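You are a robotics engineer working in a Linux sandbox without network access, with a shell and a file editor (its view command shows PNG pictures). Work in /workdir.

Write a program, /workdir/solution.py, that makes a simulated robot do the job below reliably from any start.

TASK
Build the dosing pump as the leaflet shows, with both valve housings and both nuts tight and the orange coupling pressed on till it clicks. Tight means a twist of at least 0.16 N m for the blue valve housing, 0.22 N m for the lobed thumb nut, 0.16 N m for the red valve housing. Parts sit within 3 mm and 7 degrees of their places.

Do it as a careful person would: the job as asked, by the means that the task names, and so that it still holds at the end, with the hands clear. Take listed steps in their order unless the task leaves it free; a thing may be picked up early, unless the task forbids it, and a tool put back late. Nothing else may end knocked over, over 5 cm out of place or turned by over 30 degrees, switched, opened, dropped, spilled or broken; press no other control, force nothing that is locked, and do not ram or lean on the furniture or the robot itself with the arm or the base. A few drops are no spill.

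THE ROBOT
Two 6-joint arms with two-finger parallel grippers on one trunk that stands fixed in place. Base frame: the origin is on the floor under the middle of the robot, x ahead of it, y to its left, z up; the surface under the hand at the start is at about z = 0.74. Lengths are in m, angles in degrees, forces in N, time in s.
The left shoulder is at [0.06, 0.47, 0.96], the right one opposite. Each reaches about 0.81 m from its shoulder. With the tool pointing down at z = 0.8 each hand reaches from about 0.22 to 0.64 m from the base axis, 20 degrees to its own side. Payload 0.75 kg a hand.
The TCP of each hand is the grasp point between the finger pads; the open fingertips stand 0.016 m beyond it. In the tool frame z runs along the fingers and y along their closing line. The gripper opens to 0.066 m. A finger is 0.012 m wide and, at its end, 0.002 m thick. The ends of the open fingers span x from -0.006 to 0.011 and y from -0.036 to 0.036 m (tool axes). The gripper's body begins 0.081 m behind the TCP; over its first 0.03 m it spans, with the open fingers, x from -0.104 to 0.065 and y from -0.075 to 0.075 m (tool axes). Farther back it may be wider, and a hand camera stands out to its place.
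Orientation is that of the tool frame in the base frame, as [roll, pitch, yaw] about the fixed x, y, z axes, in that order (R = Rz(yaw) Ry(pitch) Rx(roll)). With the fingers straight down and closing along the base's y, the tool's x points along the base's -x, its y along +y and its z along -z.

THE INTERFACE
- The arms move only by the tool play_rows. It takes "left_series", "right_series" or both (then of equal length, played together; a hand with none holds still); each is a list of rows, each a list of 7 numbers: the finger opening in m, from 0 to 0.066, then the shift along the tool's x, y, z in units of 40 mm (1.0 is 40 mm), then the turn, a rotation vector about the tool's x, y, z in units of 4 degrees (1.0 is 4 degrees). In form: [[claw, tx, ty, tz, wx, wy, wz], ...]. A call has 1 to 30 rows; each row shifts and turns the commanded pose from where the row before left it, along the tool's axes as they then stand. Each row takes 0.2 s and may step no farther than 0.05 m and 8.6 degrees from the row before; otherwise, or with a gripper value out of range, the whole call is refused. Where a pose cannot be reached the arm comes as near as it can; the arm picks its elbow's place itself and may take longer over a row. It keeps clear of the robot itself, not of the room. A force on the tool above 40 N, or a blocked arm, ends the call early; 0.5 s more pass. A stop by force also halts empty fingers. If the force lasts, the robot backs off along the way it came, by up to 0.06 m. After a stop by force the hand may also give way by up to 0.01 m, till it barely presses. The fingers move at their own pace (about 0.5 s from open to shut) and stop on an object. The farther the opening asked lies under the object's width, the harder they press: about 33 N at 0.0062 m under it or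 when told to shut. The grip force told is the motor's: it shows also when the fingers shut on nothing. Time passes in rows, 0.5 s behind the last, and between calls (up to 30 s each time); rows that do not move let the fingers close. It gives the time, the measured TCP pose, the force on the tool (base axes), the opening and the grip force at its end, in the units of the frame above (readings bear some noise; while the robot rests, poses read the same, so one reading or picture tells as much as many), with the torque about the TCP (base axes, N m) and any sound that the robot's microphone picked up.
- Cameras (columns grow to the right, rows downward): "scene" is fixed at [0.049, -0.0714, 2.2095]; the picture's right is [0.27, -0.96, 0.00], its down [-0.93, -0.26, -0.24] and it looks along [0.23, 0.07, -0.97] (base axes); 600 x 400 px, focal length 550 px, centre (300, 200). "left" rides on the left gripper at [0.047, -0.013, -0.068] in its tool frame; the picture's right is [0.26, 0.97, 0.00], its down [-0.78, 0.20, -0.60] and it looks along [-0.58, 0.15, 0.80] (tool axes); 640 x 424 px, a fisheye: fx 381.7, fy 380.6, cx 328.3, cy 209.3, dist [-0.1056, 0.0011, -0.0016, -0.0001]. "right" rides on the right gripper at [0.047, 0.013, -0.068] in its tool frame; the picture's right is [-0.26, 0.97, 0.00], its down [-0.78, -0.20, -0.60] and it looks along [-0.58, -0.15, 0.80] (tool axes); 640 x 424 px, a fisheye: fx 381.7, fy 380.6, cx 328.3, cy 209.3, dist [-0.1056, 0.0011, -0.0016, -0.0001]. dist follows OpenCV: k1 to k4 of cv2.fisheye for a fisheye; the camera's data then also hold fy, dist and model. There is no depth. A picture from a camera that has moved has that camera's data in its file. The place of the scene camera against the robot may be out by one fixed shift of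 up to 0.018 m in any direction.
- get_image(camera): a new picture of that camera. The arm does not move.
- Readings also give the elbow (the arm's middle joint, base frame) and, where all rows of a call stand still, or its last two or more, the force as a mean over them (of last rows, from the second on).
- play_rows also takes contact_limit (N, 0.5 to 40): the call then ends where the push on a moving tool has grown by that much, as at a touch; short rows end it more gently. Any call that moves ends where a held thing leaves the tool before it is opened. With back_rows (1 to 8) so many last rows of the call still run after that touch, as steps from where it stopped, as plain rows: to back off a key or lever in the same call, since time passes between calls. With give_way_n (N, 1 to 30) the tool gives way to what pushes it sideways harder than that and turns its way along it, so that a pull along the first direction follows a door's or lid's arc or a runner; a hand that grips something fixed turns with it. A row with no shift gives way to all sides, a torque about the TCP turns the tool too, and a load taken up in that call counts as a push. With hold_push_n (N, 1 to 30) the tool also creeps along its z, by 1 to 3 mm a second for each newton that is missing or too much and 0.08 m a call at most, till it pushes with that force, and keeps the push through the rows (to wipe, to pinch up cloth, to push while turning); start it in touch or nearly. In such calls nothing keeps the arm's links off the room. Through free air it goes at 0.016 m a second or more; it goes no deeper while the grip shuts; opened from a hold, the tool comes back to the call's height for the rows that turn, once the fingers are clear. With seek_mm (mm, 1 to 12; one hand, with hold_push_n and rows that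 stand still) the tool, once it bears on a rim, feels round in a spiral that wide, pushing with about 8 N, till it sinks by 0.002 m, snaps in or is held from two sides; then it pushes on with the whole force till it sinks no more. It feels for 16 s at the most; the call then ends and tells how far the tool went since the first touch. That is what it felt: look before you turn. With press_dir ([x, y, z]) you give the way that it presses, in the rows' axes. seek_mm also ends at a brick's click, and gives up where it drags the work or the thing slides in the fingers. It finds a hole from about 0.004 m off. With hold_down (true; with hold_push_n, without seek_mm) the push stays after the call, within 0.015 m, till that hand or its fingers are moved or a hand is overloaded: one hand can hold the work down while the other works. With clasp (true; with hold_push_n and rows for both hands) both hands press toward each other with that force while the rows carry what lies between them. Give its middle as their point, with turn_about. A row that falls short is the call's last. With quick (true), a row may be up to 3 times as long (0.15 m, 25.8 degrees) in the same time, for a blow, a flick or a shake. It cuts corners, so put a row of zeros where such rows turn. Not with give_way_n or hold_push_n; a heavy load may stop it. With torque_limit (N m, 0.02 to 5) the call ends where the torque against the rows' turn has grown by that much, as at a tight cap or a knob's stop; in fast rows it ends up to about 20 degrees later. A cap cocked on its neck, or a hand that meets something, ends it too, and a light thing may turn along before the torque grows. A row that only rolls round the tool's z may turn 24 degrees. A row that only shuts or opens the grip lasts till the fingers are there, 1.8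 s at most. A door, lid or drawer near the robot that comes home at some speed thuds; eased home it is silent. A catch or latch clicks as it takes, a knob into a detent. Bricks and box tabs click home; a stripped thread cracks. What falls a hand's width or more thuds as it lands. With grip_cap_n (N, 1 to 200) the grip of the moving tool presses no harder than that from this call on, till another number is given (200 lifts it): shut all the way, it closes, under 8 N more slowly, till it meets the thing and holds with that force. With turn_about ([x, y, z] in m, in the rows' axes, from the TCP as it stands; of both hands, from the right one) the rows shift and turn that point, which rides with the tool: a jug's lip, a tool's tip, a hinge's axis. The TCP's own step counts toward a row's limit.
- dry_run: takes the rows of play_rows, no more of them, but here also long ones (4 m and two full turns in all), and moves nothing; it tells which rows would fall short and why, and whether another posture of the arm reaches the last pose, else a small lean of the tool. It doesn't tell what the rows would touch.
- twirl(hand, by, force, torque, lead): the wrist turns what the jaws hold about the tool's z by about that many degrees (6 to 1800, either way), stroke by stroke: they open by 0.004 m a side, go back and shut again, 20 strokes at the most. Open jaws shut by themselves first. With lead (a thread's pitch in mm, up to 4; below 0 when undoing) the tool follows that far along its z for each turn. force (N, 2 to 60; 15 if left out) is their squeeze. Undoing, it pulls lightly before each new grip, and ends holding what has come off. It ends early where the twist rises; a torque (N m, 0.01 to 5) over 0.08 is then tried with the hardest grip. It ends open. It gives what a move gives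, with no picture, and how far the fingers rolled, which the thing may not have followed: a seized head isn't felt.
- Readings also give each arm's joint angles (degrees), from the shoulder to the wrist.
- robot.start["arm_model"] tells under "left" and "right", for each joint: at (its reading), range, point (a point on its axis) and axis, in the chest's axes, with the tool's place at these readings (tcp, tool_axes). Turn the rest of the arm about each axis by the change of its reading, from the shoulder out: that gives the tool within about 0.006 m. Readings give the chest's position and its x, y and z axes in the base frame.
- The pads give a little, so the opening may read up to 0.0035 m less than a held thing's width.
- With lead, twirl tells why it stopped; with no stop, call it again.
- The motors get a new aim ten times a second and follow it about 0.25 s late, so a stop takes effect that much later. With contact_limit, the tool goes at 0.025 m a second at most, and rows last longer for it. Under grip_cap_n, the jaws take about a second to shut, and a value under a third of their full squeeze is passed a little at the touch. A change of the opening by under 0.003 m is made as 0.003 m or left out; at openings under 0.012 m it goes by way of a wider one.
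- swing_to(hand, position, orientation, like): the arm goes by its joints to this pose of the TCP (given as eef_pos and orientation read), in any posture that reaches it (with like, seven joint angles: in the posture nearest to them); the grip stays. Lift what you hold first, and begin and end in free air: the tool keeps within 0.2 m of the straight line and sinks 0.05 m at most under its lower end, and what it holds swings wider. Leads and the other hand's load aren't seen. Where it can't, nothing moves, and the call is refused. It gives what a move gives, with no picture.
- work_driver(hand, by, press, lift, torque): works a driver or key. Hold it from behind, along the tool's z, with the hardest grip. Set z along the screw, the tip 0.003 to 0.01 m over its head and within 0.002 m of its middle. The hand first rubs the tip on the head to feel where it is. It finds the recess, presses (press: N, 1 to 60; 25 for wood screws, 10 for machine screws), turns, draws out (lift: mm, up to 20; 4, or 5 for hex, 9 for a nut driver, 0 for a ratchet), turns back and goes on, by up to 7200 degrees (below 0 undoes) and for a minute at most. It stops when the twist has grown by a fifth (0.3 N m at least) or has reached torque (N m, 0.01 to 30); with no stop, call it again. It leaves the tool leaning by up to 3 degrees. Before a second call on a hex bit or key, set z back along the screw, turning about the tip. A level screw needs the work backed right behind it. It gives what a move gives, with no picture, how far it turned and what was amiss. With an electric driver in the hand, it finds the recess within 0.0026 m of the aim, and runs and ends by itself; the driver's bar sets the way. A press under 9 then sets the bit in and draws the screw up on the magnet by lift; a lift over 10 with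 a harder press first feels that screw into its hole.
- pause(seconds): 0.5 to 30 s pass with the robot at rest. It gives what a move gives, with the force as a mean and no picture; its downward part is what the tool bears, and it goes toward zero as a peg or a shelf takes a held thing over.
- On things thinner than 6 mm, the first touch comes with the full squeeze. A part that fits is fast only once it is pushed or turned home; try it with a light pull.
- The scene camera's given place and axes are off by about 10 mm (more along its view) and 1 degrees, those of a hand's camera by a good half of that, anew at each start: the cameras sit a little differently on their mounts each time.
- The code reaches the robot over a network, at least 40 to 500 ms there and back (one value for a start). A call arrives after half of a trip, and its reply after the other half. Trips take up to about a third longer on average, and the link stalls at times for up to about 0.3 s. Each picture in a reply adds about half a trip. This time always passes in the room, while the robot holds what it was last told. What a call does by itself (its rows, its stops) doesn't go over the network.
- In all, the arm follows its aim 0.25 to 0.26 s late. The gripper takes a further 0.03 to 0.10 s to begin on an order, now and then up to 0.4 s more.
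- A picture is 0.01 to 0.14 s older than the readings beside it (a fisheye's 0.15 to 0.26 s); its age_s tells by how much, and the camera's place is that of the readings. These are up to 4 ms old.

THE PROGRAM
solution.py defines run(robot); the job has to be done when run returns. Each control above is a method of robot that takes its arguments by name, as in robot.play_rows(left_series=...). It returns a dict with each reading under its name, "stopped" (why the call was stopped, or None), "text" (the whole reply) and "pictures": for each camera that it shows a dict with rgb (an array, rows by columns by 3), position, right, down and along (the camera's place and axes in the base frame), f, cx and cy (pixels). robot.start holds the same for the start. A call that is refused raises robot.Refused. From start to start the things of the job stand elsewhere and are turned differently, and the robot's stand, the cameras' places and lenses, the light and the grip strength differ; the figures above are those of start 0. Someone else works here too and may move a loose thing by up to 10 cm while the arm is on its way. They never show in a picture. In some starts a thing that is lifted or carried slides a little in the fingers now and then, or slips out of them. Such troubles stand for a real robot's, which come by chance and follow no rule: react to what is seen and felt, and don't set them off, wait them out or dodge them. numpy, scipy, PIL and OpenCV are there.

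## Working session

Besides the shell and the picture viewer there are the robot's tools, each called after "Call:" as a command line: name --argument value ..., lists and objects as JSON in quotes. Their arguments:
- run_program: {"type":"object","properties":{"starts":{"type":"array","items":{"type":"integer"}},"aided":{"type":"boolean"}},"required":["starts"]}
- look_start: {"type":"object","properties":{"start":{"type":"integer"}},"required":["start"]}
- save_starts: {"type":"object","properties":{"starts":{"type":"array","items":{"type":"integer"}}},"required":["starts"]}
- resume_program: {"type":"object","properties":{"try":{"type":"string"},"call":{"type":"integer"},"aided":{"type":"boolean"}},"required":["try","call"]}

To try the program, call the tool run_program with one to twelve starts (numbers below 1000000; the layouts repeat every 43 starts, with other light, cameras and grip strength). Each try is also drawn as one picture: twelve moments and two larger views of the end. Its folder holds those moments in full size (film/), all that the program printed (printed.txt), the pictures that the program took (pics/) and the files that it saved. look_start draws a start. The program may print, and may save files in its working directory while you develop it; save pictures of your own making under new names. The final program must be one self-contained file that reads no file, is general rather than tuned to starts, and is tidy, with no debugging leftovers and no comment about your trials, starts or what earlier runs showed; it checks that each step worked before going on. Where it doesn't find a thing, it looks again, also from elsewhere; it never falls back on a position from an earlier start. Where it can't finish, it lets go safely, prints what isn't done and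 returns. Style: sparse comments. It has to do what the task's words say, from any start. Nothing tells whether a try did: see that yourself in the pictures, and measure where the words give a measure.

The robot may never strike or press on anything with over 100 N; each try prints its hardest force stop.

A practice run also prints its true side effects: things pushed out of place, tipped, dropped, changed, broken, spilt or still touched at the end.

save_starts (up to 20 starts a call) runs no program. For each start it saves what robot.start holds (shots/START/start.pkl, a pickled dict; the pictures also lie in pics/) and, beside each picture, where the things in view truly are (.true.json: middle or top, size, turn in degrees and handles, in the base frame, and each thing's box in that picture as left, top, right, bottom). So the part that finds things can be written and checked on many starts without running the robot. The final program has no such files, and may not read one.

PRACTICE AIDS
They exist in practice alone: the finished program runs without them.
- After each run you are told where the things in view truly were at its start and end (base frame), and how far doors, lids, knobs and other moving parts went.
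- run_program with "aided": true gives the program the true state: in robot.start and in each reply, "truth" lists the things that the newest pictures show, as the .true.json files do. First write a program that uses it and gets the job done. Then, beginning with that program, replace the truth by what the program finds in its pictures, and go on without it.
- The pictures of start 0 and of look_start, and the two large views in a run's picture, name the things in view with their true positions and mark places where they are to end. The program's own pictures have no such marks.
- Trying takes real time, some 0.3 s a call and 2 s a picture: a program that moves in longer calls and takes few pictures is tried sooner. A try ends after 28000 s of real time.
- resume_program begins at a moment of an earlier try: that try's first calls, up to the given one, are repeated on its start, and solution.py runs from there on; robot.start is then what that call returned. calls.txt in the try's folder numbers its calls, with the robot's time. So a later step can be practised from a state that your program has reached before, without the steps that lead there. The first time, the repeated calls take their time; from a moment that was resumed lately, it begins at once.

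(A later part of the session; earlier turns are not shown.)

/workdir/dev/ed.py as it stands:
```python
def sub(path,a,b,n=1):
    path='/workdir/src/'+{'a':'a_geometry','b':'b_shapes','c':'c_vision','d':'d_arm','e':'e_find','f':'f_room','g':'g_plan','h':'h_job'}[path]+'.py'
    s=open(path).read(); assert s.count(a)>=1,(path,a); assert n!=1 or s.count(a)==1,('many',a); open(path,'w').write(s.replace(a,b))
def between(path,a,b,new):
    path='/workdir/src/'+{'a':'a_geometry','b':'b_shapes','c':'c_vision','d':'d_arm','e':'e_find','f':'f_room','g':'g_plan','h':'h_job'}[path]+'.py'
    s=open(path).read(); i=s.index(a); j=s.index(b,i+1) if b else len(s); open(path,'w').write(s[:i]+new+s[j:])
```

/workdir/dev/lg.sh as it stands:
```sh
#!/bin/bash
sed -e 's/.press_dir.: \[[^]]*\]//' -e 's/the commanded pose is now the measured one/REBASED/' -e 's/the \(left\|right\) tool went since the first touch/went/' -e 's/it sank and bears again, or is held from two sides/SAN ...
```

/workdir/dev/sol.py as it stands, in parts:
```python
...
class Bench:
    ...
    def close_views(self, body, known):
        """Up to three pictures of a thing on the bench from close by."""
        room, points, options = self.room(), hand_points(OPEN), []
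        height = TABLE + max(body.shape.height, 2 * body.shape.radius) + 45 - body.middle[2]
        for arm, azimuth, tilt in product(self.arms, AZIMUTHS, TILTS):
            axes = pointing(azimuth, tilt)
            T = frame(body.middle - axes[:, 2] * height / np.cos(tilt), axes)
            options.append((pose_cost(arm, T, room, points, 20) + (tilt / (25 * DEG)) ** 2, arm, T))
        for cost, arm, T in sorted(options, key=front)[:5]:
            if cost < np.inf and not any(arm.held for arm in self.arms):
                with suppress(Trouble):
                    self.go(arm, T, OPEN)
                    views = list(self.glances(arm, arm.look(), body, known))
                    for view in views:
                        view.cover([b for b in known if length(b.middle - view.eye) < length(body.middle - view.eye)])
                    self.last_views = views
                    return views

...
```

Call:
run_program --starts '[94,90,100,96,102,88,87,91,93,97,99,105]' --aided true

```text
start 94: the program ran to its end; ended at 2571 s after 1652 calls; force stops 2, the hardest at 43 N; side effects: none; picture: runs/046_start94/film.png
truly, at the start (base frame, m): valve seat middle [0.346, 0.186, 0.75], turned 133.0 degrees; valve ball middle [0.419, 0.109, 0.748], turned 97.0 degrees; ball cage middle [0.709, 0.27, 0.751], turned -106.0 degrees; brass spacer middle [0.443, -0.422, 0.745], turned 43.0 degrees; valve seat middle [0.633, 0.378, 0.75], turned 2.0 degrees; valve ball middle [0.49, 0.371, 0.748], turned 58.0 degrees; ball cage middle [0.404, 0.362, 0.751], turned 39.0 degrees; brass spacer middle [0.543, 0.097, 0.745], turned 83.0 degrees; barrel seal middle [0.522, 0.205, 0.744], turned 165.0 degrees; pump barrel middle [0.491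, 0.477, 0.777], turned 176.0 degrees; pump piston middle [0.423, -0.517, 0.805], turned 88.0 degrees; rod gland middle [0.528, -0.431, 0.757], turned -129.0 degrees; pump yoke middle [0.388, -0.215, 0.745], turned -45.0 degrees; stroke sleeve middle [0.313, -0.454, 0.751], turned -139.0 degrees; blue valve housing middle [0.308, 0.284, 0.765], turned -139.0 degrees; lobed thumb nut middle [0.589, -0.352, 0.752], turned -72.0 degrees
truly, at the end (base frame, m): brass spacer middle [0.478, -0.048, 0.874], turned 144.0 degrees; brass spacer middle [0.48, 0.048, 0.873], turned 165.0 degrees; barrel seal middle [0.478, -0.001, 0.772], turned -56.0 degrees; pump barrel middle [0.479, 0.0, 0.813], turned 77.0 degrees; pump piston middle [0.479, 0.0, 0.847], turned -103.0 degrees; rod gland middle [0.479, 0.0, 0.859], turned -34.0 degrees; pump yoke middle [0.479, 0.0, 0.863], turned 89.0 degrees; stroke sleeve middle [0.479, 0.0, 0.887], turned 11.0 degrees; blue valve housing middle [0.481, 0.101, 0.794], turned -151.0 degrees; lobed thumb nut middle [0.478, -0.048, 0.892], turned 107.0 degrees; red valve housing middle [0.477, -0.102, 0.803], turned -16.0 degrees; lobed thumb nut middle [0.48, 0.048, 0.89], turned -131.0 degrees
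The pump is built.

start 90: the program crashed; ended at 703 s after 409 calls; force stops 0; side effects: none; picture: runs/046_start90/film.png
truly, at the start (base frame, m): valve seat middle [0.586, 0.367, 0.75], turned -140.0 degrees; valve ball middle [0.567, 0.092, 0.748], turned -174.0 degrees; ball cage middle [0.402, 0.003, 0.751], turned -36.0 degrees; brass spacer middle [0.418, -0.36, 0.745], turned -75.0 degrees; valve seat middle [0.506, 0.229, 0.75], turned 93.0 degrees; valve ball middle [0.278, 0.159, 0.748], turned -85.0 degrees; ball cage middle [0.438, 0.445, 0.751], turned 6.0 degrees; brass spacer middle [0.437, -0.467, 0.745], turned 32.0 degrees; barrel seal middle [0.615, 0.246, 0.744], turned -37.0 degrees; pump barrel middle [0.309, 0.432, 0.777], turned 22.0 degrees; pump piston middle [0.545, -0.154, 0.805], turned 10.0 degrees; rod gland middle [0.573, -0.247, 0.757], turned 96.0 degrees; pump yoke middle [0.314, -0.336, 0.745], turned 66.0 degrees; stroke sleeve middle [0.543, -0.469, 0.751], turned -159.0 degrees; blue valve housing middle [0.336, 0.049, 0.765], turned -8.0 degrees; lobed thumb nut middle [0.331, -0.221, 0.752], turned 180.0 degrees
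truly, at the end (base frame, m): ball cage middle [0.48, -0.102, 0.801], turned 22.0 degrees; brass spacer middle [0.418, -0.36, 0.745], turned -75.0 degrees; valve seat middle [0.48, -0.102, 0.783], turned -157.0 degrees; valve ball middle [0.48, -0.102, 0.796], turned -121.0 degrees; brass spacer middle [0.437, -0.467, 0.745], turned 32.0 degrees; barrel seal middle [0.615, 0.246, 0.744], turned -37.0 degrees; pump barrel middle [0.309, 0.432, 0.777], turned 22.0 degrees; pump piston middle [0.545, -0.154, 0.805], turned 10.0 degrees; rod gland middle [0.573, -0.247, 0.757], turned 96.0 degrees; pump yoke middle [0.314, -0.336, 0.745], turned 66.0 degrees; stroke sleeve middle [0.543, -0.469, 0.751], turned -159.0 degrees; blue valve housing middle [0.48, 0.102, 0.794], turned 18.0 degrees; lobed thumb nut middle [0.331, -0.221, 0.752], turned 180.0 degrees; red valve housing middle [0.435, 0.335, 0.761], turned -40.0 degrees; lobed thumb nut middle [0.487, -0.302, 0.752], turned -21.0 degrees; rod coupling middle [0.406, -0.063, 0.752], turned 24.0 degrees
 job.build()
    ~~~~~~~~~^^
  File "solution.py", line 2282, in build
    stage(self, kind)
    ~~~~~^^^^^^^^^^^^
  File "solution.py", line 2369, in stage
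    if PX.n>SEEN[0] and PX.t: truth(job); checkpoint(job,name)
                                          ~~~~~~~~~~^^^^^^^^^^
  File "solution.py", line 2330, in checkpoint
    pickle.dump(dict(n=PX.n,job={k:v for k,v in job.__dict__.items() if k not in('arms','loose','fitted','base','missed','strays','taken')},loose=[st(b) for b in job.loose],fitted=[st(b) for b in job.fitted],base=st(job.base),
    ~~~~~~~~~~~^^^^^^^^^^^^^^^^^^^^^^^^^^^^^^^^^^^^^^^^^^^^^^^^^^^^^^^^^^^^^^^^^^^^^^^^^^^^^^^^^^^^^^^^^^^^^^^^^^^^^^^^^^^^^^^^^^^^^^^^^^^^^^^^^^^^^^^^^^^^^^^^^^^^^^^^^^^^^^^^^^^^^^^^^^^^^^^^^^^^^^^^^^^^^^^^^^^^^^^^^^^^^^^^^^^
        arms=[{**a.__dict__,'traced':None,'held':job.loose.index(a.held) if a.held else None} for a in job.arms]),open(f'ck_{name}.pkl','wb'))
        ^^^^^^^^^^^^^^^^^^^^^^^^^^^^^^^^^^^^^^^^^^^^^^^^^^^^^^^^^^^^^^^^^^^^^^^^^^^^^^^^^^^^^^^^^^^^^^^^^^^^^^^^^^^^^^^^^^^^^^^^^^^^^^^^^^^^^^
_pickle.PicklingError: Can't pickle <class '<run_path>.View'>: import of module '<run_path>' failed

During handling of the above exception, another exception occurred:

Traceback (most recent call last):
  File "solution.py", line 707, in allows
    return 'fall short' not in self.robot.dry_run(**self.series(poses))['text']
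                               ^^^^^^^^^^^^^^^^^^
AttributeError: 'NoneType' object has no attribute 'dry_run'

During handling of the above exception, another exception occurred:

Traceback (most recent call last):
  File "solution.py", line 2372, in run
    main(fresh(robot))
    ~~~~^^^^^^^^^^^^^^
  File "solution.py", line 2306, in main
    job.withdraw()
    ~~~~~~~~~~~~^^
  File "solution.py", line 2291, in withdraw
    self.travel(arm, arm.true_at(arm.home()))
    ~~~~~~~~~~~^^^^^^^^^^^^^^^^^^^^^^^^^^^^^^
  File "solution.py", line 1613, in travel
    path = self.room(arm.held).route(arm, T, laden(arm, arm.opening))
  File "solution.py", line 1305, in route
    if arm.allows(path):
       ~~~~~~~~~~^^^^^^
  File "solution.py", line 708, in allows
    except self.robot.Refused:
           ^^^^^^^^^^^^^^^^^^
AttributeError: 'NoneType' object has no attribute 'Refused'

start 100: the program ran to its end; ended at 2198 s after 1542 calls; force stops 5, the hardest at 50 N; side effects: none; picture: runs/046_start100/film.png
truly, at the start (base frame, m): valve seat middle [0.368, 0.028, 0.75], turned -32.0 degrees; valve ball middle [0.605, -0.017, 0.748], turned 136.0 degrees; ball cage middle [0.302, -0.086, 0.751], turned 35.0 degrees; brass spacer middle [0.544, -0.151, 0.745], turned -35.0 degrees; valve seat middle [0.523, 0.333, 0.75], turned 45.0 degrees; valve ball middle [0.359, 0.155, 0.748], turned -83.0 degrees; ball cage middle [0.575, 0.085, 0.751], turned 159.0 degrees; brass spacer middle [0.701, -0.298, 0.745], turned -31.0 degrees; barrel seal middle [0.361, 0.226, 0.744], turned -122.0 degrees; pump barrel middle [0.458, 0.296, 0.777], turned 139.0 degrees; pump piston middle [0.493, -0.304, 0.805], turned -35.0 degrees; rod gland middle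 [0.416, -0.493, 0.757], turned -57.0 degrees; pump yoke middle [0.379, -0.294, 0.745], turned -112.0 degrees; stroke sleeve middle [0.492, -0.367, 0.751], turned -47.0 degrees; blue valve housing middle [0.646, 0.165, 0.765], turned -101.0 degrees; lobed thumb nut middle [0.409, -0.165, 0.752], turned -79.0 degrees
truly, at the end (base frame, m): brass spacer middle [0.479, -0.003, 0.873], turned 9.0 degrees; brass spacer middle [0.476, -0.099, 0.874], turned 5.0 degrees; barrel seal middle [0.477, -0.052, 0.772], turned 157.0 degrees; pump barrel middle [0.477, -0.051, 0.813], turned -176.0 degrees; pump piston middle [0.477, -0.052, 0.847], turned -11.0 degrees; rod gland middle [0.477, -0.052, 0.859], turned -58.0 degrees; pump yoke middle [0.477, -0.052, 0.863], turned -92.0 degrees; stroke sleeve middle [0.478, -0.051, 0.887], turned -5.0 degrees; blue valve housing middle [0.48, 0.05, 0.794], turned -103.0 degrees; lobed thumb nut middle [0.479, -0.004, 0.89], turned 174.0 degrees; red valve housing middle [0.475, -0.154, 0.803], turned 133.0 degrees; lobed thumb nut middle [0.476, -0.1, 0.892], turned -141.0 degrees; rod coupling middle [0.477, -0.052, 0.916], turned 127.0 degrees
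The pump is built.

start 96: the program crashed; ended at 2645 s after 1464 calls; force stops 2, the hardest at 45 N; side effects: none; picture: runs/046_start96/film.png
truly, at the start (base frame, m): valve seat middle [0.459, 0.249, 0.75], turned 143.0 degrees; valve ball middle [0.389, -0.094, 0.748], turned -108.0 degrees; ball cage middle [0.298, -0.107, 0.751], turned 40.0 degrees; brass spacer middle [0.583, -0.389, 0.745], turned 60.0 degrees; valve seat middle [0.579, -0.214, 0.75], turned 144.0 degrees; valve ball middle [0.344, -0.149, 0.748], turned -159.0 degrees; ball cage middle [0.691, 0.115, 0.751], turned -32.0 degrees; brass spacer middle [0.565, -0.604, 0.745], turned 106.0 degrees; barrel seal middle [0.446, 0.34, 0.744], turned -167.0 degrees; pump barrel middle [0.554, 0.172, 0.777], turned 150.0 degrees; pump piston middle [0.361, -0.206, 0.805], turned 150.0 degrees; rod gland middle [0.64, -0.451, 0.757], turned -57.0 degrees; pump yoke middle [0.449, -0.468, 0.745], turned 96.0 degrees; stroke sleeve middle [0.567, 0.018, 0.751], turned -171.0 degrees; blue valve housing middle [0.364, 0.213, 0.765], turned -74.0 degrees; lobed thumb nut middle [0.526, -0.273, 0.752], turned -117.0 degrees
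truly, at the end (base frame, m): brass spacer middle [0.478, -0.053, 0.873], turned 121.0 degrees; brass spacer middle [0.476, -0.149, 0.874], turned 124.0 degrees; barrel seal middle [0.476, -0.101, 0.772], turned 79.0 degrees; pump barrel middle [0.476, -0.101, 0.813], turned 129.0 degrees; rod gland middle [0.476, -0.101, 0.859], turned -20.0 degrees; pump yoke middle [0.477, -0.101, 0.863], turned -91.0 degrees; stroke sleeve middle [0.477, -0.101, 0.887], turned -70.0 degrees; blue valve housing middle [0.478, 0.001, 0.794], turned -166.0 degrees; lobed thumb nut middle [0.478, -0.053, 0.89], turned 92.0 degrees; red valve housing middle [0.475, -0.203, 0.803], turned 63.0 degrees; lobed thumb nut middle [0.476, -0.149, 0.891], turned 137.0 degrees; rod coupling middle [0.476, -0.101, 0.916], turned -137.0 degrees; pump block middle [0.477, -0.101, 0.814], turned -91.0 degrees; ball rest middle [0.445, 0.125, 0.744], turned -90.0 degrees; leaflet middle [0.799, -0.16, 0.873], turned -75.0 degrees
 job.build()
    ~~~~~~~~~^^
  File "solution.py", line 2282, in build
    stage(self, kind)
    ~~~~~^^^^^^^^^^^^
  File "solution.py", line 2369, in stage
    if PX.n>SEEN[0] and PX.t: truth(job); checkpoint(job,name)
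                                          ~~~~~~~~~~^^^^^^^^^^
  File "solution.py", line 2330, in checkpoint
    pickle.dump(dict(n=PX.n,job={k:v for k,v in job.__dict__.items() if k not in('arms','loose','fitted','base','missed','strays','taken')},loose=[st(b) for b in job.loose],fitted=[st(b) for b in job.fitted],base=st(job.base),
    ~~~~~~~~~~~^^^^^^^^^^^^^^^^^^^^^^^^^^^^^^^^^^^^^^^^^^^^^^^^^^^^^^^^^^^^^^^^^^^^^^^^^^^^^^^^^^^^^^^^^^^^^^^^^^^^^^^^^^^^^^^^^^^^^^^^^^^^^^^^^^^^^^^^^^^^^^^^^^^^^^^^^^^^^^^^^^^^^^^^^^^^^^^^^^^^^^^^^^^^^^^^^^^^^^^^^^^^^^^^^^^
        arms=[{**a.__dict__,'traced':None,'held':job.loose.index(a.held) if a.held else None} for a in job.arms]),open(f'ck_{name}.pkl','wb'))
        ^^^^^^^^^^^^^^^^^^^^^^^^^^^^^^^^^^^^^^^^^^^^^^^^^^^^^^^^^^^^^^^^^^^^^^^^^^^^^^^^^^^^^^^^^^^^^^^^^^^^^^^^^^^^^^^^^^^^^^^^^^^^^^^^^^^^^^
_pickle.PicklingError: Can't pickle <class '<run_path>.View'>: import of module '<run_path>' failed

During handling of the above exception, another exception occurred:

Traceback (most recent call last):
  File "solution.py", line 707, in allows
    return 'fall short' not in self.robot.dry_run(**self.series(poses))['text']
                               ^^^^^^^^^^^^^^^^^^
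AttributeError: 'NoneType' object has no attribute 'dry_run'

During handling of the above exception, another exception occurred:

Traceback (most recent call last):
  File "solution.py", line 2372, in run
    main(fresh(robot))
    ~~~~^^^^^^^^^^^^^^
  File "solution.py", line 2306, in main
    job.withdraw()
    ~~~~~~~~~~~~^^
  File "solution.py", line 2291, in withdraw
    self.travel(arm, arm.true_at(arm.home()))
    ~~~~~~~~~~~^^^^^^^^^^^^^^^^^^^^^^^^^^^^^^
  File "solution.py", line 1613, in travel
    path = self.room(arm.held).route(arm, T, laden(arm, arm.opening))
  File "solution.py", line 1305, in route
    if arm.allows(path):
       ~~~~~~~~~~^^^^^^
  File "solution.py", line 708, in allows
    except self.robot.Refused:
           ^^^^^^^^^^^^^^^^^^
AttributeError: 'NoneType' object has no attribute 'Refused'

start 102: the program crashed; ended at 218 s after 124 calls; force stops 0; side effects: none; picture: runs/046_start102/film.png
truly, at the start (base frame, m): valve seat middle [0.247, 0.068, 0.75], turned -54.0 degrees; valve ball middle [0.311, -0.039, 0.748], turned 22.0 degrees; ball cage middle [0.312, -0.152, 0.751], turned 72.0 degrees; brass spacer middle [0.244, -0.074, 0.745], turned -143.0 degrees; valve seat middle [0.605, 0.208, 0.75], turned 64.0 degrees; valve ball middle [0.304, 0.285, 0.748], turned 139.0 degrees; ball cage middle [0.518, 0.149, 0.751], turned 104.0 degrees; brass spacer middle [0.476, -0.396, 0.745], turned -101.0 degrees; barrel seal middle [0.519, -0.009, 0.744], turned -32.0 degrees; pump barrel middle [0.487, 0.28, 0.777], turned 106.0 degrees; pump piston middle [0.27, -0.626, 0.805], turned 124.0 degrees; rod gland middle [0.412, -0.356, 0.757], turned -138.0 degrees; pump yoke middle [0.328, -0.371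, 0.745], turned 93.0 degrees; stroke sleeve middle [0.253, -0.202, 0.751], turned 149.0 degrees; blue valve housing middle [0.303, 0.195, 0.765], turned 163.0 degrees; lobed thumb nut middle [0.606, -0.144, 0.752], turned -75.0 degrees
truly, at the end (base frame, m): valve seat middle [0.43, -0.252, 0.783], turned -58.0 degrees; valve ball middle [0.311, -0.039, 0.748], turned 22.0 degrees; ball cage middle [0.312, -0.152, 0.751], turned 72.0 degrees; brass spacer middle [0.244, -0.074, 0.745], turned -143.0 degrees; valve seat middle [0.43, -0.048, 0.783], turned 50.0 degrees; valve ball middle [0.304, 0.285, 0.748], turned 139.0 degrees; ball cage middle [0.518, 0.149, 0.751], turned 104.0 degrees; brass spacer middle [0.476, -0.396, 0.745], turned -101.0 degrees; barrel seal middle [0.519, -0.009, 0.744], turned -32.0 degrees; pump barrel middle [0.487, 0.28, 0.777], turned 106.0 degrees; pump piston middle [0.27, -0.626, 0.805], turned 124.0 degrees; rod gland middle [0.412, -0.356, 0.757], turned -138.0 degrees; pump yoke middle [0.328, -0.371, 0.745], turned 93.0 degrees; stroke sleeve middle [0.253, -0.202, 0.751], turned 149.0 degrees; blue valve housing middle [0.303, 0.195, 0.765], turned 163.0 degrees; lobed thumb nut middle [0.606, -0.144, 0.752], turned -75.0 degrees
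 job.build()
    ~~~~~~~~~^^
  File "solution.py", line 2282, in build
    stage(self, kind)
    ~~~~~^^^^^^^^^^^^
  File "solution.py", line 2369, in stage
    if PX.n>SEEN[0] and PX.t: truth(job); checkpoint(job,name)
                                          ~~~~~~~~~~^^^^^^^^^^
  File "solution.py", line 2330, in checkpoint
    pickle.dump(dict(n=PX.n,job={k:v for k,v in job.__dict__.items() if k not in('arms','loose','fitted','base','missed','strays','taken')},loose=[st(b) for b in job.loose],fitted=[st(b) for b in job.fitted],base=st(job.base),
    ~~~~~~~~~~~^^^^^^^^^^^^^^^^^^^^^^^^^^^^^^^^^^^^^^^^^^^^^^^^^^^^^^^^^^^^^^^^^^^^^^^^^^^^^^^^^^^^^^^^^^^^^^^^^^^^^^^^^^^^^^^^^^^^^^^^^^^^^^^^^^^^^^^^^^^^^^^^^^^^^^^^^^^^^^^^^^^^^^^^^^^^^^^^^^^^^^^^^^^^^^^^^^^^^^^^^^^^^^^^^^^
        arms=[{**a.__dict__,'traced':None,'held':job.loose.index(a.held) if a.held else None} for a in job.arms]),open(f'ck_{name}.pkl','wb'))
        ^^^^^^^^^^^^^^^^^^^^^^^^^^^^^^^^^^^^^^^^^^^^^^^^^^^^^^^^^^^^^^^^^^^^^^^^^^^^^^^^^^^^^^^^^^^^^^^^^^^^^^^^^^^^^^^^^^^^^^^^^^^^^^^^^^^^^^
_pickle.PicklingError: Can't pickle <class '<run_path>.View'>: import of module '<run_path>' failed

During handling of the above exception, another exception occurred:

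Traceback (most recent call last):
  File "solution.py", line 707, in allows
    return 'fall short' not in self.robot.dry_run(**self.series(poses))['text']
                               ^^^^^^^^^^^^^^^^^^
AttributeError: 'NoneType' object has no attribute 'dry_run'

During handling of the above exception, another exception occurred:

Traceback (most recent call last):
  File "solution.py", line 2372, in run
    main(fresh(robot))
    ~~~~^^^^^^^^^^^^^^
  File "solution.py", line 2306, in main
    job.withdraw()
    ~~~~~~~~~~~~^^
  File "solution.py", line 2291, in withdraw
    self.travel(arm, arm.true_at(arm.home()))
    ~~~~~~~~~~~^^^^^^^^^^^^^^^^^^^^^^^^^^^^^^
  File "solution.py", line 1613, in travel
    path = self.room(arm.held).route(arm, T, laden(arm, arm.opening))
  File "solution.py", line 1305, in route
    if arm.allows(path):
       ~~~~~~~~~~^^^^^^
  File "solution.py", line 708, in allows
    except self.robot.Refused:
           ^^^^^^^^^^^^^^^^^^
AttributeError: 'NoneType' object has no attribute 'Refused'

start 88: the program ran to its end; ended at 2001 s after 1269 calls; force stops 0; side effects: none; picture: runs/046_start88/film.png
truly, at the start (base frame, m): valve seat middle [0.538, 0.332, 0.75], turned 175.0 degrees; valve ball middle [0.391, 0.139, 0.748], turned -33.0 degrees; ball cage middle [0.24, 0.278, 0.751], turned 66.0 degrees; brass spacer middle [0.434, -0.212, 0.745], turned 47.0 degrees; valve seat middle [0.311, 0.288, 0.75], turned 179.0 degrees; valve ball middle [0.515, -0.032, 0.748], turned 49.0 degrees; ball cage middle [0.279, 0.183, 0.751], turned -10.0 degrees; brass spacer middle [0.55, -0.272, 0.745], turned -23.0 degrees; barrel seal middle [0.523, 0.104, 0.744], turned 59.0 degrees; pump barrel middle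 [0.432, 0.318, 0.777], turned -114.0 degrees; pump piston middle [0.479, 0.028, 0.805], turned -12.0 degrees; rod gland middle [0.542, -0.154, 0.757], turned -88.0 degrees; pump yoke middle [0.258, -0.471, 0.745], turned 132.0 degrees; stroke sleeve middle [0.285, -0.046, 0.751], turned -24.0 degrees; blue valve housing middle [0.405, 0.393, 0.765], turned 70.0 degrees; lobed thumb nut middle [0.246, -0.102, 0.752], turned -11.0 degrees
truly, at the end (base frame, m): brass spacer middle [0.382, -0.002, 0.874], turned 16.0 degrees; brass spacer middle [0.381, -0.098, 0.873], turned 24.0 degrees; barrel seal middle [0.382, -0.05, 0.772], turned 156.0 degrees; pump barrel middle [0.382, -0.05, 0.813], turned -170.0 degrees; pump piston middle [0.382, -0.05, 0.847], turned -32.0 degrees; rod gland middle [0.382, -0.05, 0.859], turned -65.0 degrees; pump yoke middle [0.381, -0.05, 0.863], turned -90.0 degrees; stroke sleeve middle [0.382, -0.05, 0.887], turned -45.0 degrees; blue valve housing middle [0.382, 0.052, 0.794], turned 164.0 degrees; lobed thumb nut middle [0.381, -0.098, 0.89], turned -54.0 degrees; red valve housing middle [0.381, -0.152, 0.803], turned -1.0 degrees; lobed thumb nut middle [0.381, -0.002, 0.891], turned 52.0 degrees; rod coupling middle [0.382, -0.05, 0.914], turned -39.0 degrees
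The pump is built.

start 87: the program ran to its end; ended at 2248 s after 1548 calls; force stops 0; side effects: dp nut on the floor; picture: runs/046_start87/film.png
truly, at the start (base frame, m): valve seat middle [0.372, 0.05, 0.75], turned 124.0 degrees; valve ball middle [0.414, 0.029, 0.748], turned -39.0 degrees; ball cage middle [0.606, 0.263, 0.751], turned 167.0 degrees; brass spacer middle [0.645, -0.379, 0.745], turned 78.0 degrees; valve seat middle [0.573, 0.216, 0.75], turned -41.0 degrees; valve ball middle [0.457, -0.149, 0.748], turned 124.0 degrees; ball cage middle [0.436, 0.394, 0.751], turned -157.0 degrees; brass spacer middle [0.738, -0.239, 0.745], turned 10.0 degrees; barrel seal middle [0.417, 0.178, 0.744], turned -96.0 degrees; pump barrel middle [0.501, 0.431, 0.777], turned -26.0 degrees; pump piston middle [0.395, -0.085, 0.805], turned 70.0 degrees; rod gland middle [0.56, -0.319, 0.757], turned 170.0 degrees; pump yoke middle [0.384, -0.293, 0.745], turned 83.0 degrees; stroke sleeve middle [0.639, 0.056, 0.751], turned 72.0 degrees; blue valve housing middle [0.636, 0.366, 0.765], turned 16.0 degrees; lobed thumb nut middle [0.475, -0.314, 0.752], turned -163.0 degrees
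truly, at the end (base frame, m): brass spacer middle [0.693, 0.183, 0.75], turned 8.0 degrees; barrel seal middle [0.526, -0.001, 0.772], turned -158.0 degrees; pump barrel middle [0.527, -0.001, 0.813], turned 161.0 degrees; pump piston middle [0.526, -0.001, 0.847], turned 78.0 degrees; rod gland middle [0.527, 0.0, 0.859], turned 99.0 degrees; pump yoke middle [0.527, 0.0, 0.863], turned -92.0 degrees; stroke sleeve middle [0.518, 0.343, 0.751], turned -132.0 degrees; blue valve housing middle [0.53, 0.101, 0.794], turned -9.0 degrees; lobed thumb nut middle [0.525, -0.049, 0.893], turned -155.0 degrees; red valve housing middle [0.523, -0.103, 0.803], turned -77.0 degrees; lobed thumb nut middle [0.18, -1.819, 0.017], turned -103.0 degrees; rod coupling middle [0.429, 0.075, 0.752], turned 62.0 degrees
Stopped: no nut is to be seen. Not done: nut, sleeve, coupling

start 91: the program ran to its end; ended at 838 s after 581 calls; force stops 0; side effects: dp housing is still touched; picture: runs/046_start91/film.png
truly, at the start (base frame, m): valve seat middle [0.315, 0.058, 0.75], turned 108.0 degrees; valve ball middle [0.404, -0.158, 0.748], turned 51.0 degrees; ball cage middle [0.37, -0.046, 0.751], turned -91.0 degrees; brass spacer middle [0.609, -0.065, 0.745], turned -47.0 degrees; valve seat middle [0.398, 0.011, 0.75], turned 74.0 degrees; valve ball middle [0.588, 0.033, 0.748], turned 31.0 degrees; ball cage middle [0.342, 0.107, 0.751], turned -27.0 degrees; brass spacer middle [0.579, -0.113, 0.745], turned -118.0 degrees; barrel seal middle [0.532, 0.405, 0.744], turned -164.0 degrees; pump barrel middle [0.35, 0.288, 0.777], turned -132.0 degrees; pump piston middle [0.455, -0.398, 0.805], turned 14.0 degrees; rod gland middle [0.362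, -0.502, 0.757], turned 166.0 degrees; pump yoke middle [0.329, -0.302, 0.745], turned -93.0 degrees; stroke sleeve middle [0.479, -0.477, 0.751], turned 147.0 degrees; blue valve housing middle [0.435, 0.275, 0.765], turned 180.0 degrees; lobed thumb nut middle [0.59, -0.368, 0.752], turned -90.0 degrees
truly, at the end (base frame, m): valve seat middle [0.48, -0.152, 0.783], turned 63.0 degrees; valve ball middle [0.48, -0.152, 0.796], turned 112.0 degrees; ball cage middle [0.48, -0.151, 0.801], turned -128.0 degrees; brass spacer middle [0.609, -0.065, 0.745], turned -47.0 degrees; brass spacer middle [0.579, -0.113, 0.745], turned -118.0 degrees; barrel seal middle [0.532, 0.405, 0.744], turned -164.0 degrees; pump barrel middle [0.35, 0.288, 0.777], turned -132.0 degrees; pump piston middle [0.455, -0.398, 0.805], turned 14.0 degrees; rod gland middle [0.362, -0.502, 0.757], turned 166.0 degrees; pump yoke middle [0.329, -0.302, 0.745], turned -93.0 degrees; stroke sleeve middle [0.479, -0.477, 0.751], turned 147.0 degrees; blue valve housing middle [0.48, 0.052, 0.794], turned 165.0 degrees; lobed thumb nut middle [0.59, -0.368, 0.752], turned -90.0 degrees; red valve housing middle [0.301, 0.537, 1.029], turned -148.0 degrees; lobed thumb nut middle [0.4, -0.326, 0.752], turned 24.0 degrees; rod coupling middle [0.679, -0.093, 0.752], turned -10.0 degrees
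Stopped: the place for the red housing is not free. Not done: red housing, seal, barrel, piston, gland, yoke, spacer, nut, sleeve, coupling
While clearing up: the place for the red housing is not free.

start 93: the program ran to its end; ended at 1911 s after 1379 calls; force stops 0; side effects: dp nut on the floor; picture: runs/046_start93/film.png
truly, at the start (base frame, m): valve seat middle [0.314, 0.424, 0.75], turned -123.0 degrees; valve ball middle [0.492, 0.406, 0.748], turned -3.0 degrees; ball cage middle [0.295, 0.006, 0.751], turned -88.0 degrees; brass spacer middle [0.518, -0.362, 0.745], turned -75.0 degrees; valve seat middle [0.395, 0.033, 0.75], turned -69.0 degrees; valve ball middle [0.57, -0.007, 0.748], turned 75.0 degrees; ball cage middle [0.381, 0.167, 0.751], turned 108.0 degrees; brass spacer middle [0.432, -0.177, 0.745], turned 156.0 degrees; barrel seal middle [0.635, 0.118, 0.744], turned -74.0 degrees; pump barrel middle [0.437, 0.397, 0.777], turned -22.0 degrees; pump piston middle [0.402, -0.04, 0.805], turned -163.0 degrees; rod gland middle [0.568, -0.485, 0.757], turned -155.0 degrees; pump yoke middle [0.324, -0.285, 0.745], turned -112.0 degrees; stroke sleeve middle [0.518, -0.25, 0.751], turned 80.0 degrees; blue valve housing middle [0.587, 0.413, 0.765], turned 101.0 degrees; lobed thumb nut middle [0.362, -0.161, 0.752], turned 48.0 degrees
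truly, at the end (base frame, m): brass spacer middle [0.453, -0.07, 0.873], turned -31.0 degrees; brass spacer middle [0.454, 0.027, 0.873], turned -2.0 degrees; barrel seal middle [0.454, -0.021, 0.772], turned -7.0 degrees; pump barrel middle [0.454, -0.021, 0.813], turned -52.0 degrees; pump piston middle [0.454, -0.021, 0.847], turned -160.0 degrees; rod gland middle [0.454, -0.021, 0.859], turned -141.0 degrees; pump yoke middle [0.454, -0.021, 0.863], turned 89.0 degrees; stroke sleeve middle [0.518, -0.25, 0.751], turned 80.0 degrees; blue valve housing middle [0.455, 0.081, 0.794], turned 78.0 degrees; lobed thumb nut middle [0.453, -0.069, 0.893], turned -134.0 degrees; red valve housing middle [0.453, -0.123, 0.803], turned 131.0 degrees; lobed thumb nut middle [-0.07, 0.242, 0.014], turned 96.0 degrees; rod coupling middle [0.376, -0.439, 0.752], turned 104.0 degrees
Stopped: no nut is to be seen. Not done: nut, sleeve, coupling

start 97: the program crashed; ended at 313 s after 174 calls; force stops 0; side effects: none; picture: runs/046_start97/film.png
truly, at the start (base frame, m): valve seat middle [0.339, 0.026, 0.75], turned 86.0 degrees; valve ball middle [0.439, 0.392, 0.748], turned -36.0 degrees; ball cage middle [0.492, 0.318, 0.751], turned -147.0 degrees; brass spacer middle [0.507, -0.022, 0.745], turned -55.0 degrees; valve seat middle [0.282, 0.136, 0.75], turned -147.0 degrees; valve ball middle [0.445, 0.228, 0.748], turned -156.0 degrees; ball cage middle [0.31, 0.233, 0.751], turned -62.0 degrees; brass spacer middle [0.537, 0.127, 0.745], turned 47.0 degrees; barrel seal middle [0.549, 0.541, 0.744], turned 107.0 degrees; pump barrel middle [0.342, 0.1, 0.777], turned -169.0 degrees; pump piston middle [0.531, -0.239, 0.805],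 turned 103.0 degrees; rod gland middle [0.281, -0.027, 0.757], turned 25.0 degrees; pump yoke middle [0.326, -0.254, 0.745], turned -171.0 degrees; stroke sleeve middle [0.335, -0.14, 0.751], turned 31.0 degrees; blue valve housing middle [0.52, 0.418, 0.765], turned 97.0 degrees; lobed thumb nut middle [0.347, -0.364, 0.752], turned -31.0 degrees
truly, at the end (base frame, m): valve seat middle [0.43, -0.052, 0.783], turned 50.0 degrees; valve ball middle [0.439, 0.392, 0.748], turned -36.0 degrees; ball cage middle [0.492, 0.318, 0.751], turned -147.0 degrees; brass spacer middle [0.507, -0.022, 0.745], turned -55.0 degrees; valve seat middle [0.429, 0.153, 0.786], turned -175.0 degrees; valve ball middle [0.445, 0.228, 0.748], turned -156.0 degrees; ball cage middle [0.31, 0.233, 0.751], turned -62.0 degrees; barrel seal middle [0.549, 0.541, 0.744], turned 107.0 degrees; pump barrel middle [0.342, 0.1, 0.777], turned -169.0 degrees; pump piston middle [0.531, -0.239, 0.805], turned 103.0 degrees; rod gland middle [0.281, -0.027, 0.757], turned 25.0 degrees; pump yoke middle [0.326, -0.254, 0.745], turned -171.0 degrees; stroke sleeve middle [0.335, -0.14, 0.751], turned 31.0 degrees; blue valve housing middle [0.52, 0.418, 0.765], turned 97.0 degrees; lobed thumb nut middle [0.347, -0.364, 0.752], turned -31.0 degrees; lobed thumb nut middle [0.441, -0.238, 0.752], turned 12.0 degrees
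 job.build()
    ~~~~~~~~~^^
  File "solution.py", line 2282, in build
    stage(self, kind)
    ~~~~~^^^^^^^^^^^^
  File "solution.py", line 2369, in stage
    if PX.n>SEEN[0] and PX.t: truth(job); checkpoint(job,name)
                                          ~~~~~~~~~~^^^^^^^^^^
  File "solution.py", line 2330, in checkpoint
    pickle.dump(dict(n=PX.n,job={k:v for k,v in job.__dict__.items() if k not in('arms','loose','fitted','base','missed','strays','taken')},loose=[st(b) for b in job.loose],fitted=[st(b) for b in job.fitted],base=st(job.base),
    ~~~~~~~~~~~^^^^^^^^^^^^^^^^^^^^^^^^^^^^^^^^^^^^^^^^^^^^^^^^^^^^^^^^^^^^^^^^^^^^^^^^^^^^^^^^^^^^^^^^^^^^^^^^^^^^^^^^^^^^^^^^^^^^^^^^^^^^^^^^^^^^^^^^^^^^^^^^^^^^^^^^^^^^^^^^^^^^^^^^^^^^^^^^^^^^^^^^^^^^^^^^^^^^^^^^^^^^^^^^^^^
        arms=[{**a.__dict__,'traced':None,'held':job.loose.index(a.held) if a.held else None} for a in job.arms]),open(f'ck_{name}.pkl','wb'))
        ^^^^^^^^^^^^^^^^^^^^^^^^^^^^^^^^^^^^^^^^^^^^^^^^^^^^^^^^^^^^^^^^^^^^^^^^^^^^^^^^^^^^^^^^^^^^^^^^^^^^^^^^^^^^^^^^^^^^^^^^^^^^^^^^^^^^^^
_pickle.PicklingError: Can't pickle <class '<run_path>.View'>: import of module '<run_path>' failed

During handling of the above exception, another exception occurred:

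Traceback (most recent call last):
  File "solution.py", line 707, in allows
    return 'fall short' not in self.robot.dry_run(**self.series(poses))['text']
                               ^^^^^^^^^^^^^^^^^^
AttributeError: 'NoneType' object has no attribute 'dry_run'

During handling of the above exception, another exception occurred:

Traceback (most recent call last):
  File "solution.py", line 2372, in run
    main(fresh(robot))
    ~~~~^^^^^^^^^^^^^^
  File "solution.py", line 2306, in main
    job.withdraw()
    ~~~~~~~~~~~~^^
  File "solution.py", line 2291, in withdraw
    self.travel(arm, arm.true_at(arm.home()))
    ~~~~~~~~~~~^^^^^^^^^^^^^^^^^^^^^^^^^^^^^^
  File "solution.py", line 1613, in travel
    path = self.room(arm.held).route(arm, T, laden(arm, arm.opening))
  File "solution.py", line 1305, in route
    if arm.allows(path):
       ~~~~~~~~~~^^^^^^
  File "solution.py", line 708, in allows
    except self.robot.Refused:
           ^^^^^^^^^^^^^^^^^^
AttributeError: 'NoneType' object has no attribute 'Refused'

start 99: the program ran to its end; ended at 2245 s after 1289 calls; force stops 1, the hardest at 40 N; side effects: dp nut on the floor; picture: runs/046_start99/film.png
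truly, at the start (base frame, m): valve seat middle [0.465, 0.427, 0.75], turned -167.0 degrees; valve ball middle [0.386, 0.394, 0.748], turned 34.0 degrees; ball cage middle [0.252, 0.079, 0.751], turned 9.0 degrees; brass spacer middle [0.42, -0.28, 0.745], turned -16.0 degrees; valve seat middle [0.515, -0.124, 0.75], turned 116.0 degrees; valve ball middle [0.327, 0.16, 0.748], turned 39.0 degrees; ball cage middle [0.402, 0.303, 0.751], turned 122.0 degrees; brass spacer middle [0.348, 0.07, 0.745], turned -129.0 degrees; barrel seal middle [0.556, 0.304, 0.744], turned 94.0 degrees; pump barrel middle [0.576, 0.24, 0.777], turned 10.0 degrees; pump piston middle [0.524, -0.372, 0.805], turned 109.0 degrees; rod gland middle [0.329, -0.082, 0.757], turned -118.0 degrees; pump yoke middle [0.302, -0.188, 0.745], turned -159.0 degrees; stroke sleeve middle [0.43, -0.365, 0.751], turned 64.0 degrees; blue valve housing middle [0.305, 0.285, 0.765], turned 10.0 degrees; lobed thumb nut middle [0.556, -0.228, 0.752], turned -43.0 degrees
truly, at the end (base frame, m): brass spacer middle [0.43, 0.048, 0.873], turned -117.0 degrees; barrel seal middle [0.43, 0.0, 0.772], turned -134.0 degrees; pump barrel middle [0.43, 0.0, 0.813], turned -38.0 degrees; pump piston middle [0.43, 0.0, 0.847], turned 141.0 degrees; rod gland middle [0.43, 0.0, 0.859], turned -120.0 degrees; pump yoke middle [0.429, 0.0, 0.863], turned -90.0 degrees; stroke sleeve middle [0.43, -0.365, 0.751], turned 64.0 degrees; blue valve housing middle [0.43, 0.102, 0.794], turned -4.0 degrees; lobed thumb nut middle [0.43, -0.048, 0.893], turned 162.0 degrees; red valve housing middle [0.429, -0.102, 0.803], turned 120.0 degrees; rod coupling middle [0.524, -0.044, 0.752], turned -45.0 degrees;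 ball rest middle [0.395, 0.225, 0.744], turned -90.0 degrees
Stopped: no nut is to be seen. Not done: nut, sleeve, coupling

start 105: the program ran to its end; ended at 2163 s after 1421 calls; force stops 2, the hardest at 46 N; side effects: none; picture: runs/046_start105/film.png
truly, at the start (base frame, m): valve seat middle [0.376, 0.374, 0.75], turned 39.0 degrees; valve ball middle [0.447, -0.008, 0.748], turned -56.0 degrees; ball cage middle [0.467, 0.262, 0.751], turned 88.0 degrees; brass spacer middle [0.547, -0.249, 0.745], turned -95.0 degrees; valve seat middle [0.46, 0.195, 0.75], turned 41.0 degrees; valve ball middle [0.555, 0.09, 0.748], turned -118.0 degrees; ball cage middle [0.355, 0.319, 0.751], turned 117.0 degrees; brass spacer middle [0.385, -0.506, 0.745], turned -78.0 degrees; barrel seal middle [0.595, 0.347, 0.744], turned -129.0 degrees; pump barrel middle [0.247, 0.07, 0.777], turned -99.0 degrees; pump piston middle [0.458, 0.056, 0.805], turned 52.0 degrees; rod gland middle [0.287, -0.038, 0.757], turned 23.0 degrees; pump yoke middle [0.394, -0.284, 0.745], turned 165.0 degrees; stroke sleeve middle [0.207, -0.11, 0.751], turned -33.0 degrees; blue valve housing middle [0.219, 0.368, 0.765], turned 10.0 degrees; lobed thumb nut middle [0.28, -0.302, 0.752], turned 88.0 degrees
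truly, at the end (base frame, m): brass spacer middle [0.38, -0.002, 0.873], turned 121.0 degrees; barrel seal middle [0.38, -0.05, 0.772], turned -22.0 degrees; pump barrel middle [0.38, -0.05, 0.813], turned -88.0 degrees; pump piston middle [0.38, -0.05, 0.847], turned 41.0 degrees; rod gland middle [0.38, -0.05, 0.859], turned 19.0 degrees; pump yoke middle [0.38, -0.05, 0.863], turned -91.0 degrees; stroke sleeve middle [0.38, -0.051, 0.887], turned -126.0 degrees; blue valve housing middle [0.38, 0.052, 0.794], turned 152.0 degrees; lobed thumb nut middle [0.38, -0.098, 0.891], turned -79.0 degrees; red valve housing middle [0.379, -0.152, 0.803], turned 168.0 degrees; lobed thumb nut middle [0.38, -0.002, 0.89], turned -65.0 degrees; rod coupling middle [0.38, -0.05, 0.914], turned -2.0 degrees
The pump is built.
```

```bash
cd /workdir/dev; python3 - <<'E'
from ed import *
sub('h',"                    self.last_views = views\n","")
E
cd ..; for s in 94 90 100 96 102 88 87 91 93 97 99 105; do echo == $s; dev/lg.sh 046_start$s 150 | grep -E "TROUBLE|STRAY|heard: (thud|crack)|left the tool|DRAG" | awk '{$1=$1};1' | sed 's/TROUBLE //' | head -12 | tr '\n' ';'; echo; done
```

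```text
== 94

== 90
245 >> {} stop1: the held thing left the tool; REBASED;246 the blue housing is not in the fingers;
== 100
1496 the coupling does not click;
== 96
1377 STRAY coupling [ 532. -426. 753.];1377 the coupling is no longer there;
== 102
78 STRAY seat [248. 71. 750.];78 the seat is no longer there;
== 88

== 87
953 >> {} heard: thud;962 the nut is not in its place;1037 >> {} heard: thud;1261 >> {} heard: thud;1262 >> {} heard: thud;1271 the nut is not in its place;1544 no nut is to be seen;
== 91
533 the place for the red housing is not free;542 the place for the red housing is not free;551 the place for the red housing is not free;560 the place for the red housing is not free;567 the place for the red housing is not free;
== 93
89 DRAG [-25. -25. 0.] right 33.0 [-27.8 -22.7 -0.3] [ 2.2 0.6 -3.3];664 DRAG [9. 7. 0.] left 33.0 [ 1. 1.9 -0.1] [-2.8 2.9 2.3];898 the spacer has slid in the fingers;968 >> {} heard: thud, thud;969 >> {} heard: thud, thud, thud;977 the nut is not in its place;1375 no nut is to be seen;
== 97
99 STRAY seat [337. 24. 750.];99 the seat is no longer there;
== 99
865 >> {} heard: thud;866 >> {} heard: thud;874 the nut is not in its place;1285 no nut is to be seen;
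== 105
828 the spacer has slid in the fingers;1186 >> {} stop3: the held thing left the tool; REBASED;
```

```bash
cd /workdir; for s in 94 100 96 88 87 93 99 105; do echo == $s; dev/lg.sh 046_start$s 150 | grep -A1 -E "^ *[0-9]+ +(started)" | grep -B1 tug | grep -v '^--' | sed -e 's/ t [0-9.]*$//' ; done
```

```text
== 94
 915   started off [ 4.8 -3.1  2. ] tilt [   1.9   -1.5 -129.7] F [ -5.4 -10.5   3.7]
 916   tug off [ 4.4 -2.5  2. ] tilt [   1.7   -1.6 -129.9] F [-5.5 -9.8  1.6]
1124   started off [-0.1 -1.  -2. ] tilt [ -0.3   0.  -90.3] F [-12.4   8.6   4.6]
1125   tug off [-0.1 -1.  -2.1] tilt [ -0.4   0.  -90.6] F [-13.5   8.6  -0.5]
== 100
 873   started off [-0.1 -0.1  0.5] tilt [   0.3    0.5 -165. ] F [-6.6 -6.   5.8]
 874   tug off [-0.2  0.   0.5] tilt [   0.2    0.4 -165.1] F [ -9.8 -10.3  -0.4]
 986   started off [-0.8  0.8  1. ] tilt [ -0.   -0.1 -94.9] F [-11.7 -13.4   4. ]
 987   tug off [-0.9  0.7  1. ] tilt [ -0.2  -0.1 -95.1] F [-10.5 -13.9  -0.1]
== 96
 860   started off [-0.3  1.4 -0. ] tilt [ -1.1  -0.5 165.2] F [-8.2 -5.4  4.8]
 861   tug off [-0.3  1.4  0.1] tilt [ -1.1  -0.3 165.2] F [-8.3 -5.9  0. ]
 970   started off [ 1.   0.4 -0.3] tilt [   1.2   -0.1 -119.6] F [-7.7 -7.2  9.5]
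 971   tug off [ 0.8  0.4 -0.3] tilt [   1.    -0.1 -120.2] F [-12.1 -13.9  -3. ]
== 88
 825   started off [ 1.5 -1.2 -2. ] tilt [   1.8   -6.5 -154.8] F [ -8.2 -13.6   4.9]
 826   tug off [ 1.4 -1.4 -2. ] tilt [   1.5   -6.9 -154.9] F [ -6.1 -13.5   1.2]
 949   started off [ 0.9 -0.4 -1.7] tilt [  0.2  -1.4 165.5] F [1.1 1.7 4.2]
 950   tug off [ 0.8 -0.5 -1.7] tilt [  0.2  -1.2 165.5] F [ 0.3  0.7 -4.1]
== 87
 949   started off [8.  0.9 1.2] tilt [  2.   -1.4 -74.9] F [ -7.4 -11.1   5.6]
 950   tug off [7.1 0.9 1.3] tilt [  1.6  -1.3 -75.2] F [-6.7 -9.2  1.2]
1044   started off [ 3.8 -2.2 -1.6] tilt [  0.8  -0.5 -75.3] F [-10.6 -12.8   7.5]
1045   tug off [ 3.4 -2.3 -1.4] tilt [  0.6  -0.4 -75.4] F [-6.7 -9.9 -0.3]
1258   started off [ -3.9 -10.7  -9.3] tilt [  -1.5   -1.4 -120.5] F [-10.9   1.5   3.5]
1259   tug off [ -4.  -10.6  -9.2] tilt [  -1.3   -1.2 -120.7] F [-11.4   0.3   0.8]
== 93
 964   started off [ 6.4 -2.   2.1] tilt [   1.9    0.3 -159.6] F [-5.8 -9.6  5.6]
 965   tug off [ 6.2 -1.9  2.2] tilt [   1.7    0.1 -159.8] F [-7.2 -8.4  2. ]
1140   started off [ 0.9 -0.2 -1.1] tilt [   0.7   -0.1 -159.5] F [-3.5 -4.1  8.9]
1141   tug off [ 0.7 -0.2 -1. ] tilt [   0.2   -0.3 -160. ] F [-9.4 -9.6 -2.8]
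== 99
 862   started off [ 1.4 -2.5  1. ] tilt [  0.9   0.6 167.8] F [ 4.7  5.  -0.8]
 863   tug off [ 1.4 -2.7  1.8] tilt [  0.9   0.6 167.8] F [ 1.   2.  -4.4]
1033   started off [ 1.1 -0.5 -1.8] tilt [  -0.5    6.  -164.9] F [-4.2 -7.4 10.4]
1034   tug off [ 1.2 -0.7 -1.6] tilt [  -0.8    5.5 -165.3] F [-10.1 -15.   -3.8]
== 105
 897   started off [ 0.7 -0.5 -4.1] tilt [ -0.1 -10.2 165. ] F [3.  4.4 6.5]
 898   tug off [ 0.5 -0.5 -4. ] tilt [ -0.1 -10.2 164.9] F [ 2.8  2.6 -5.7]
1012   started off [ 2.3 -2.  -0.4] tilt [   1.1   -0.5 -140.1] F [ -5.5 -13.    4.9]
1013   tug off [ 2.1 -2.  -0.5] tilt [   0.8   -0.6 -140.3] F [ -4.8 -10.3   0.3]
```

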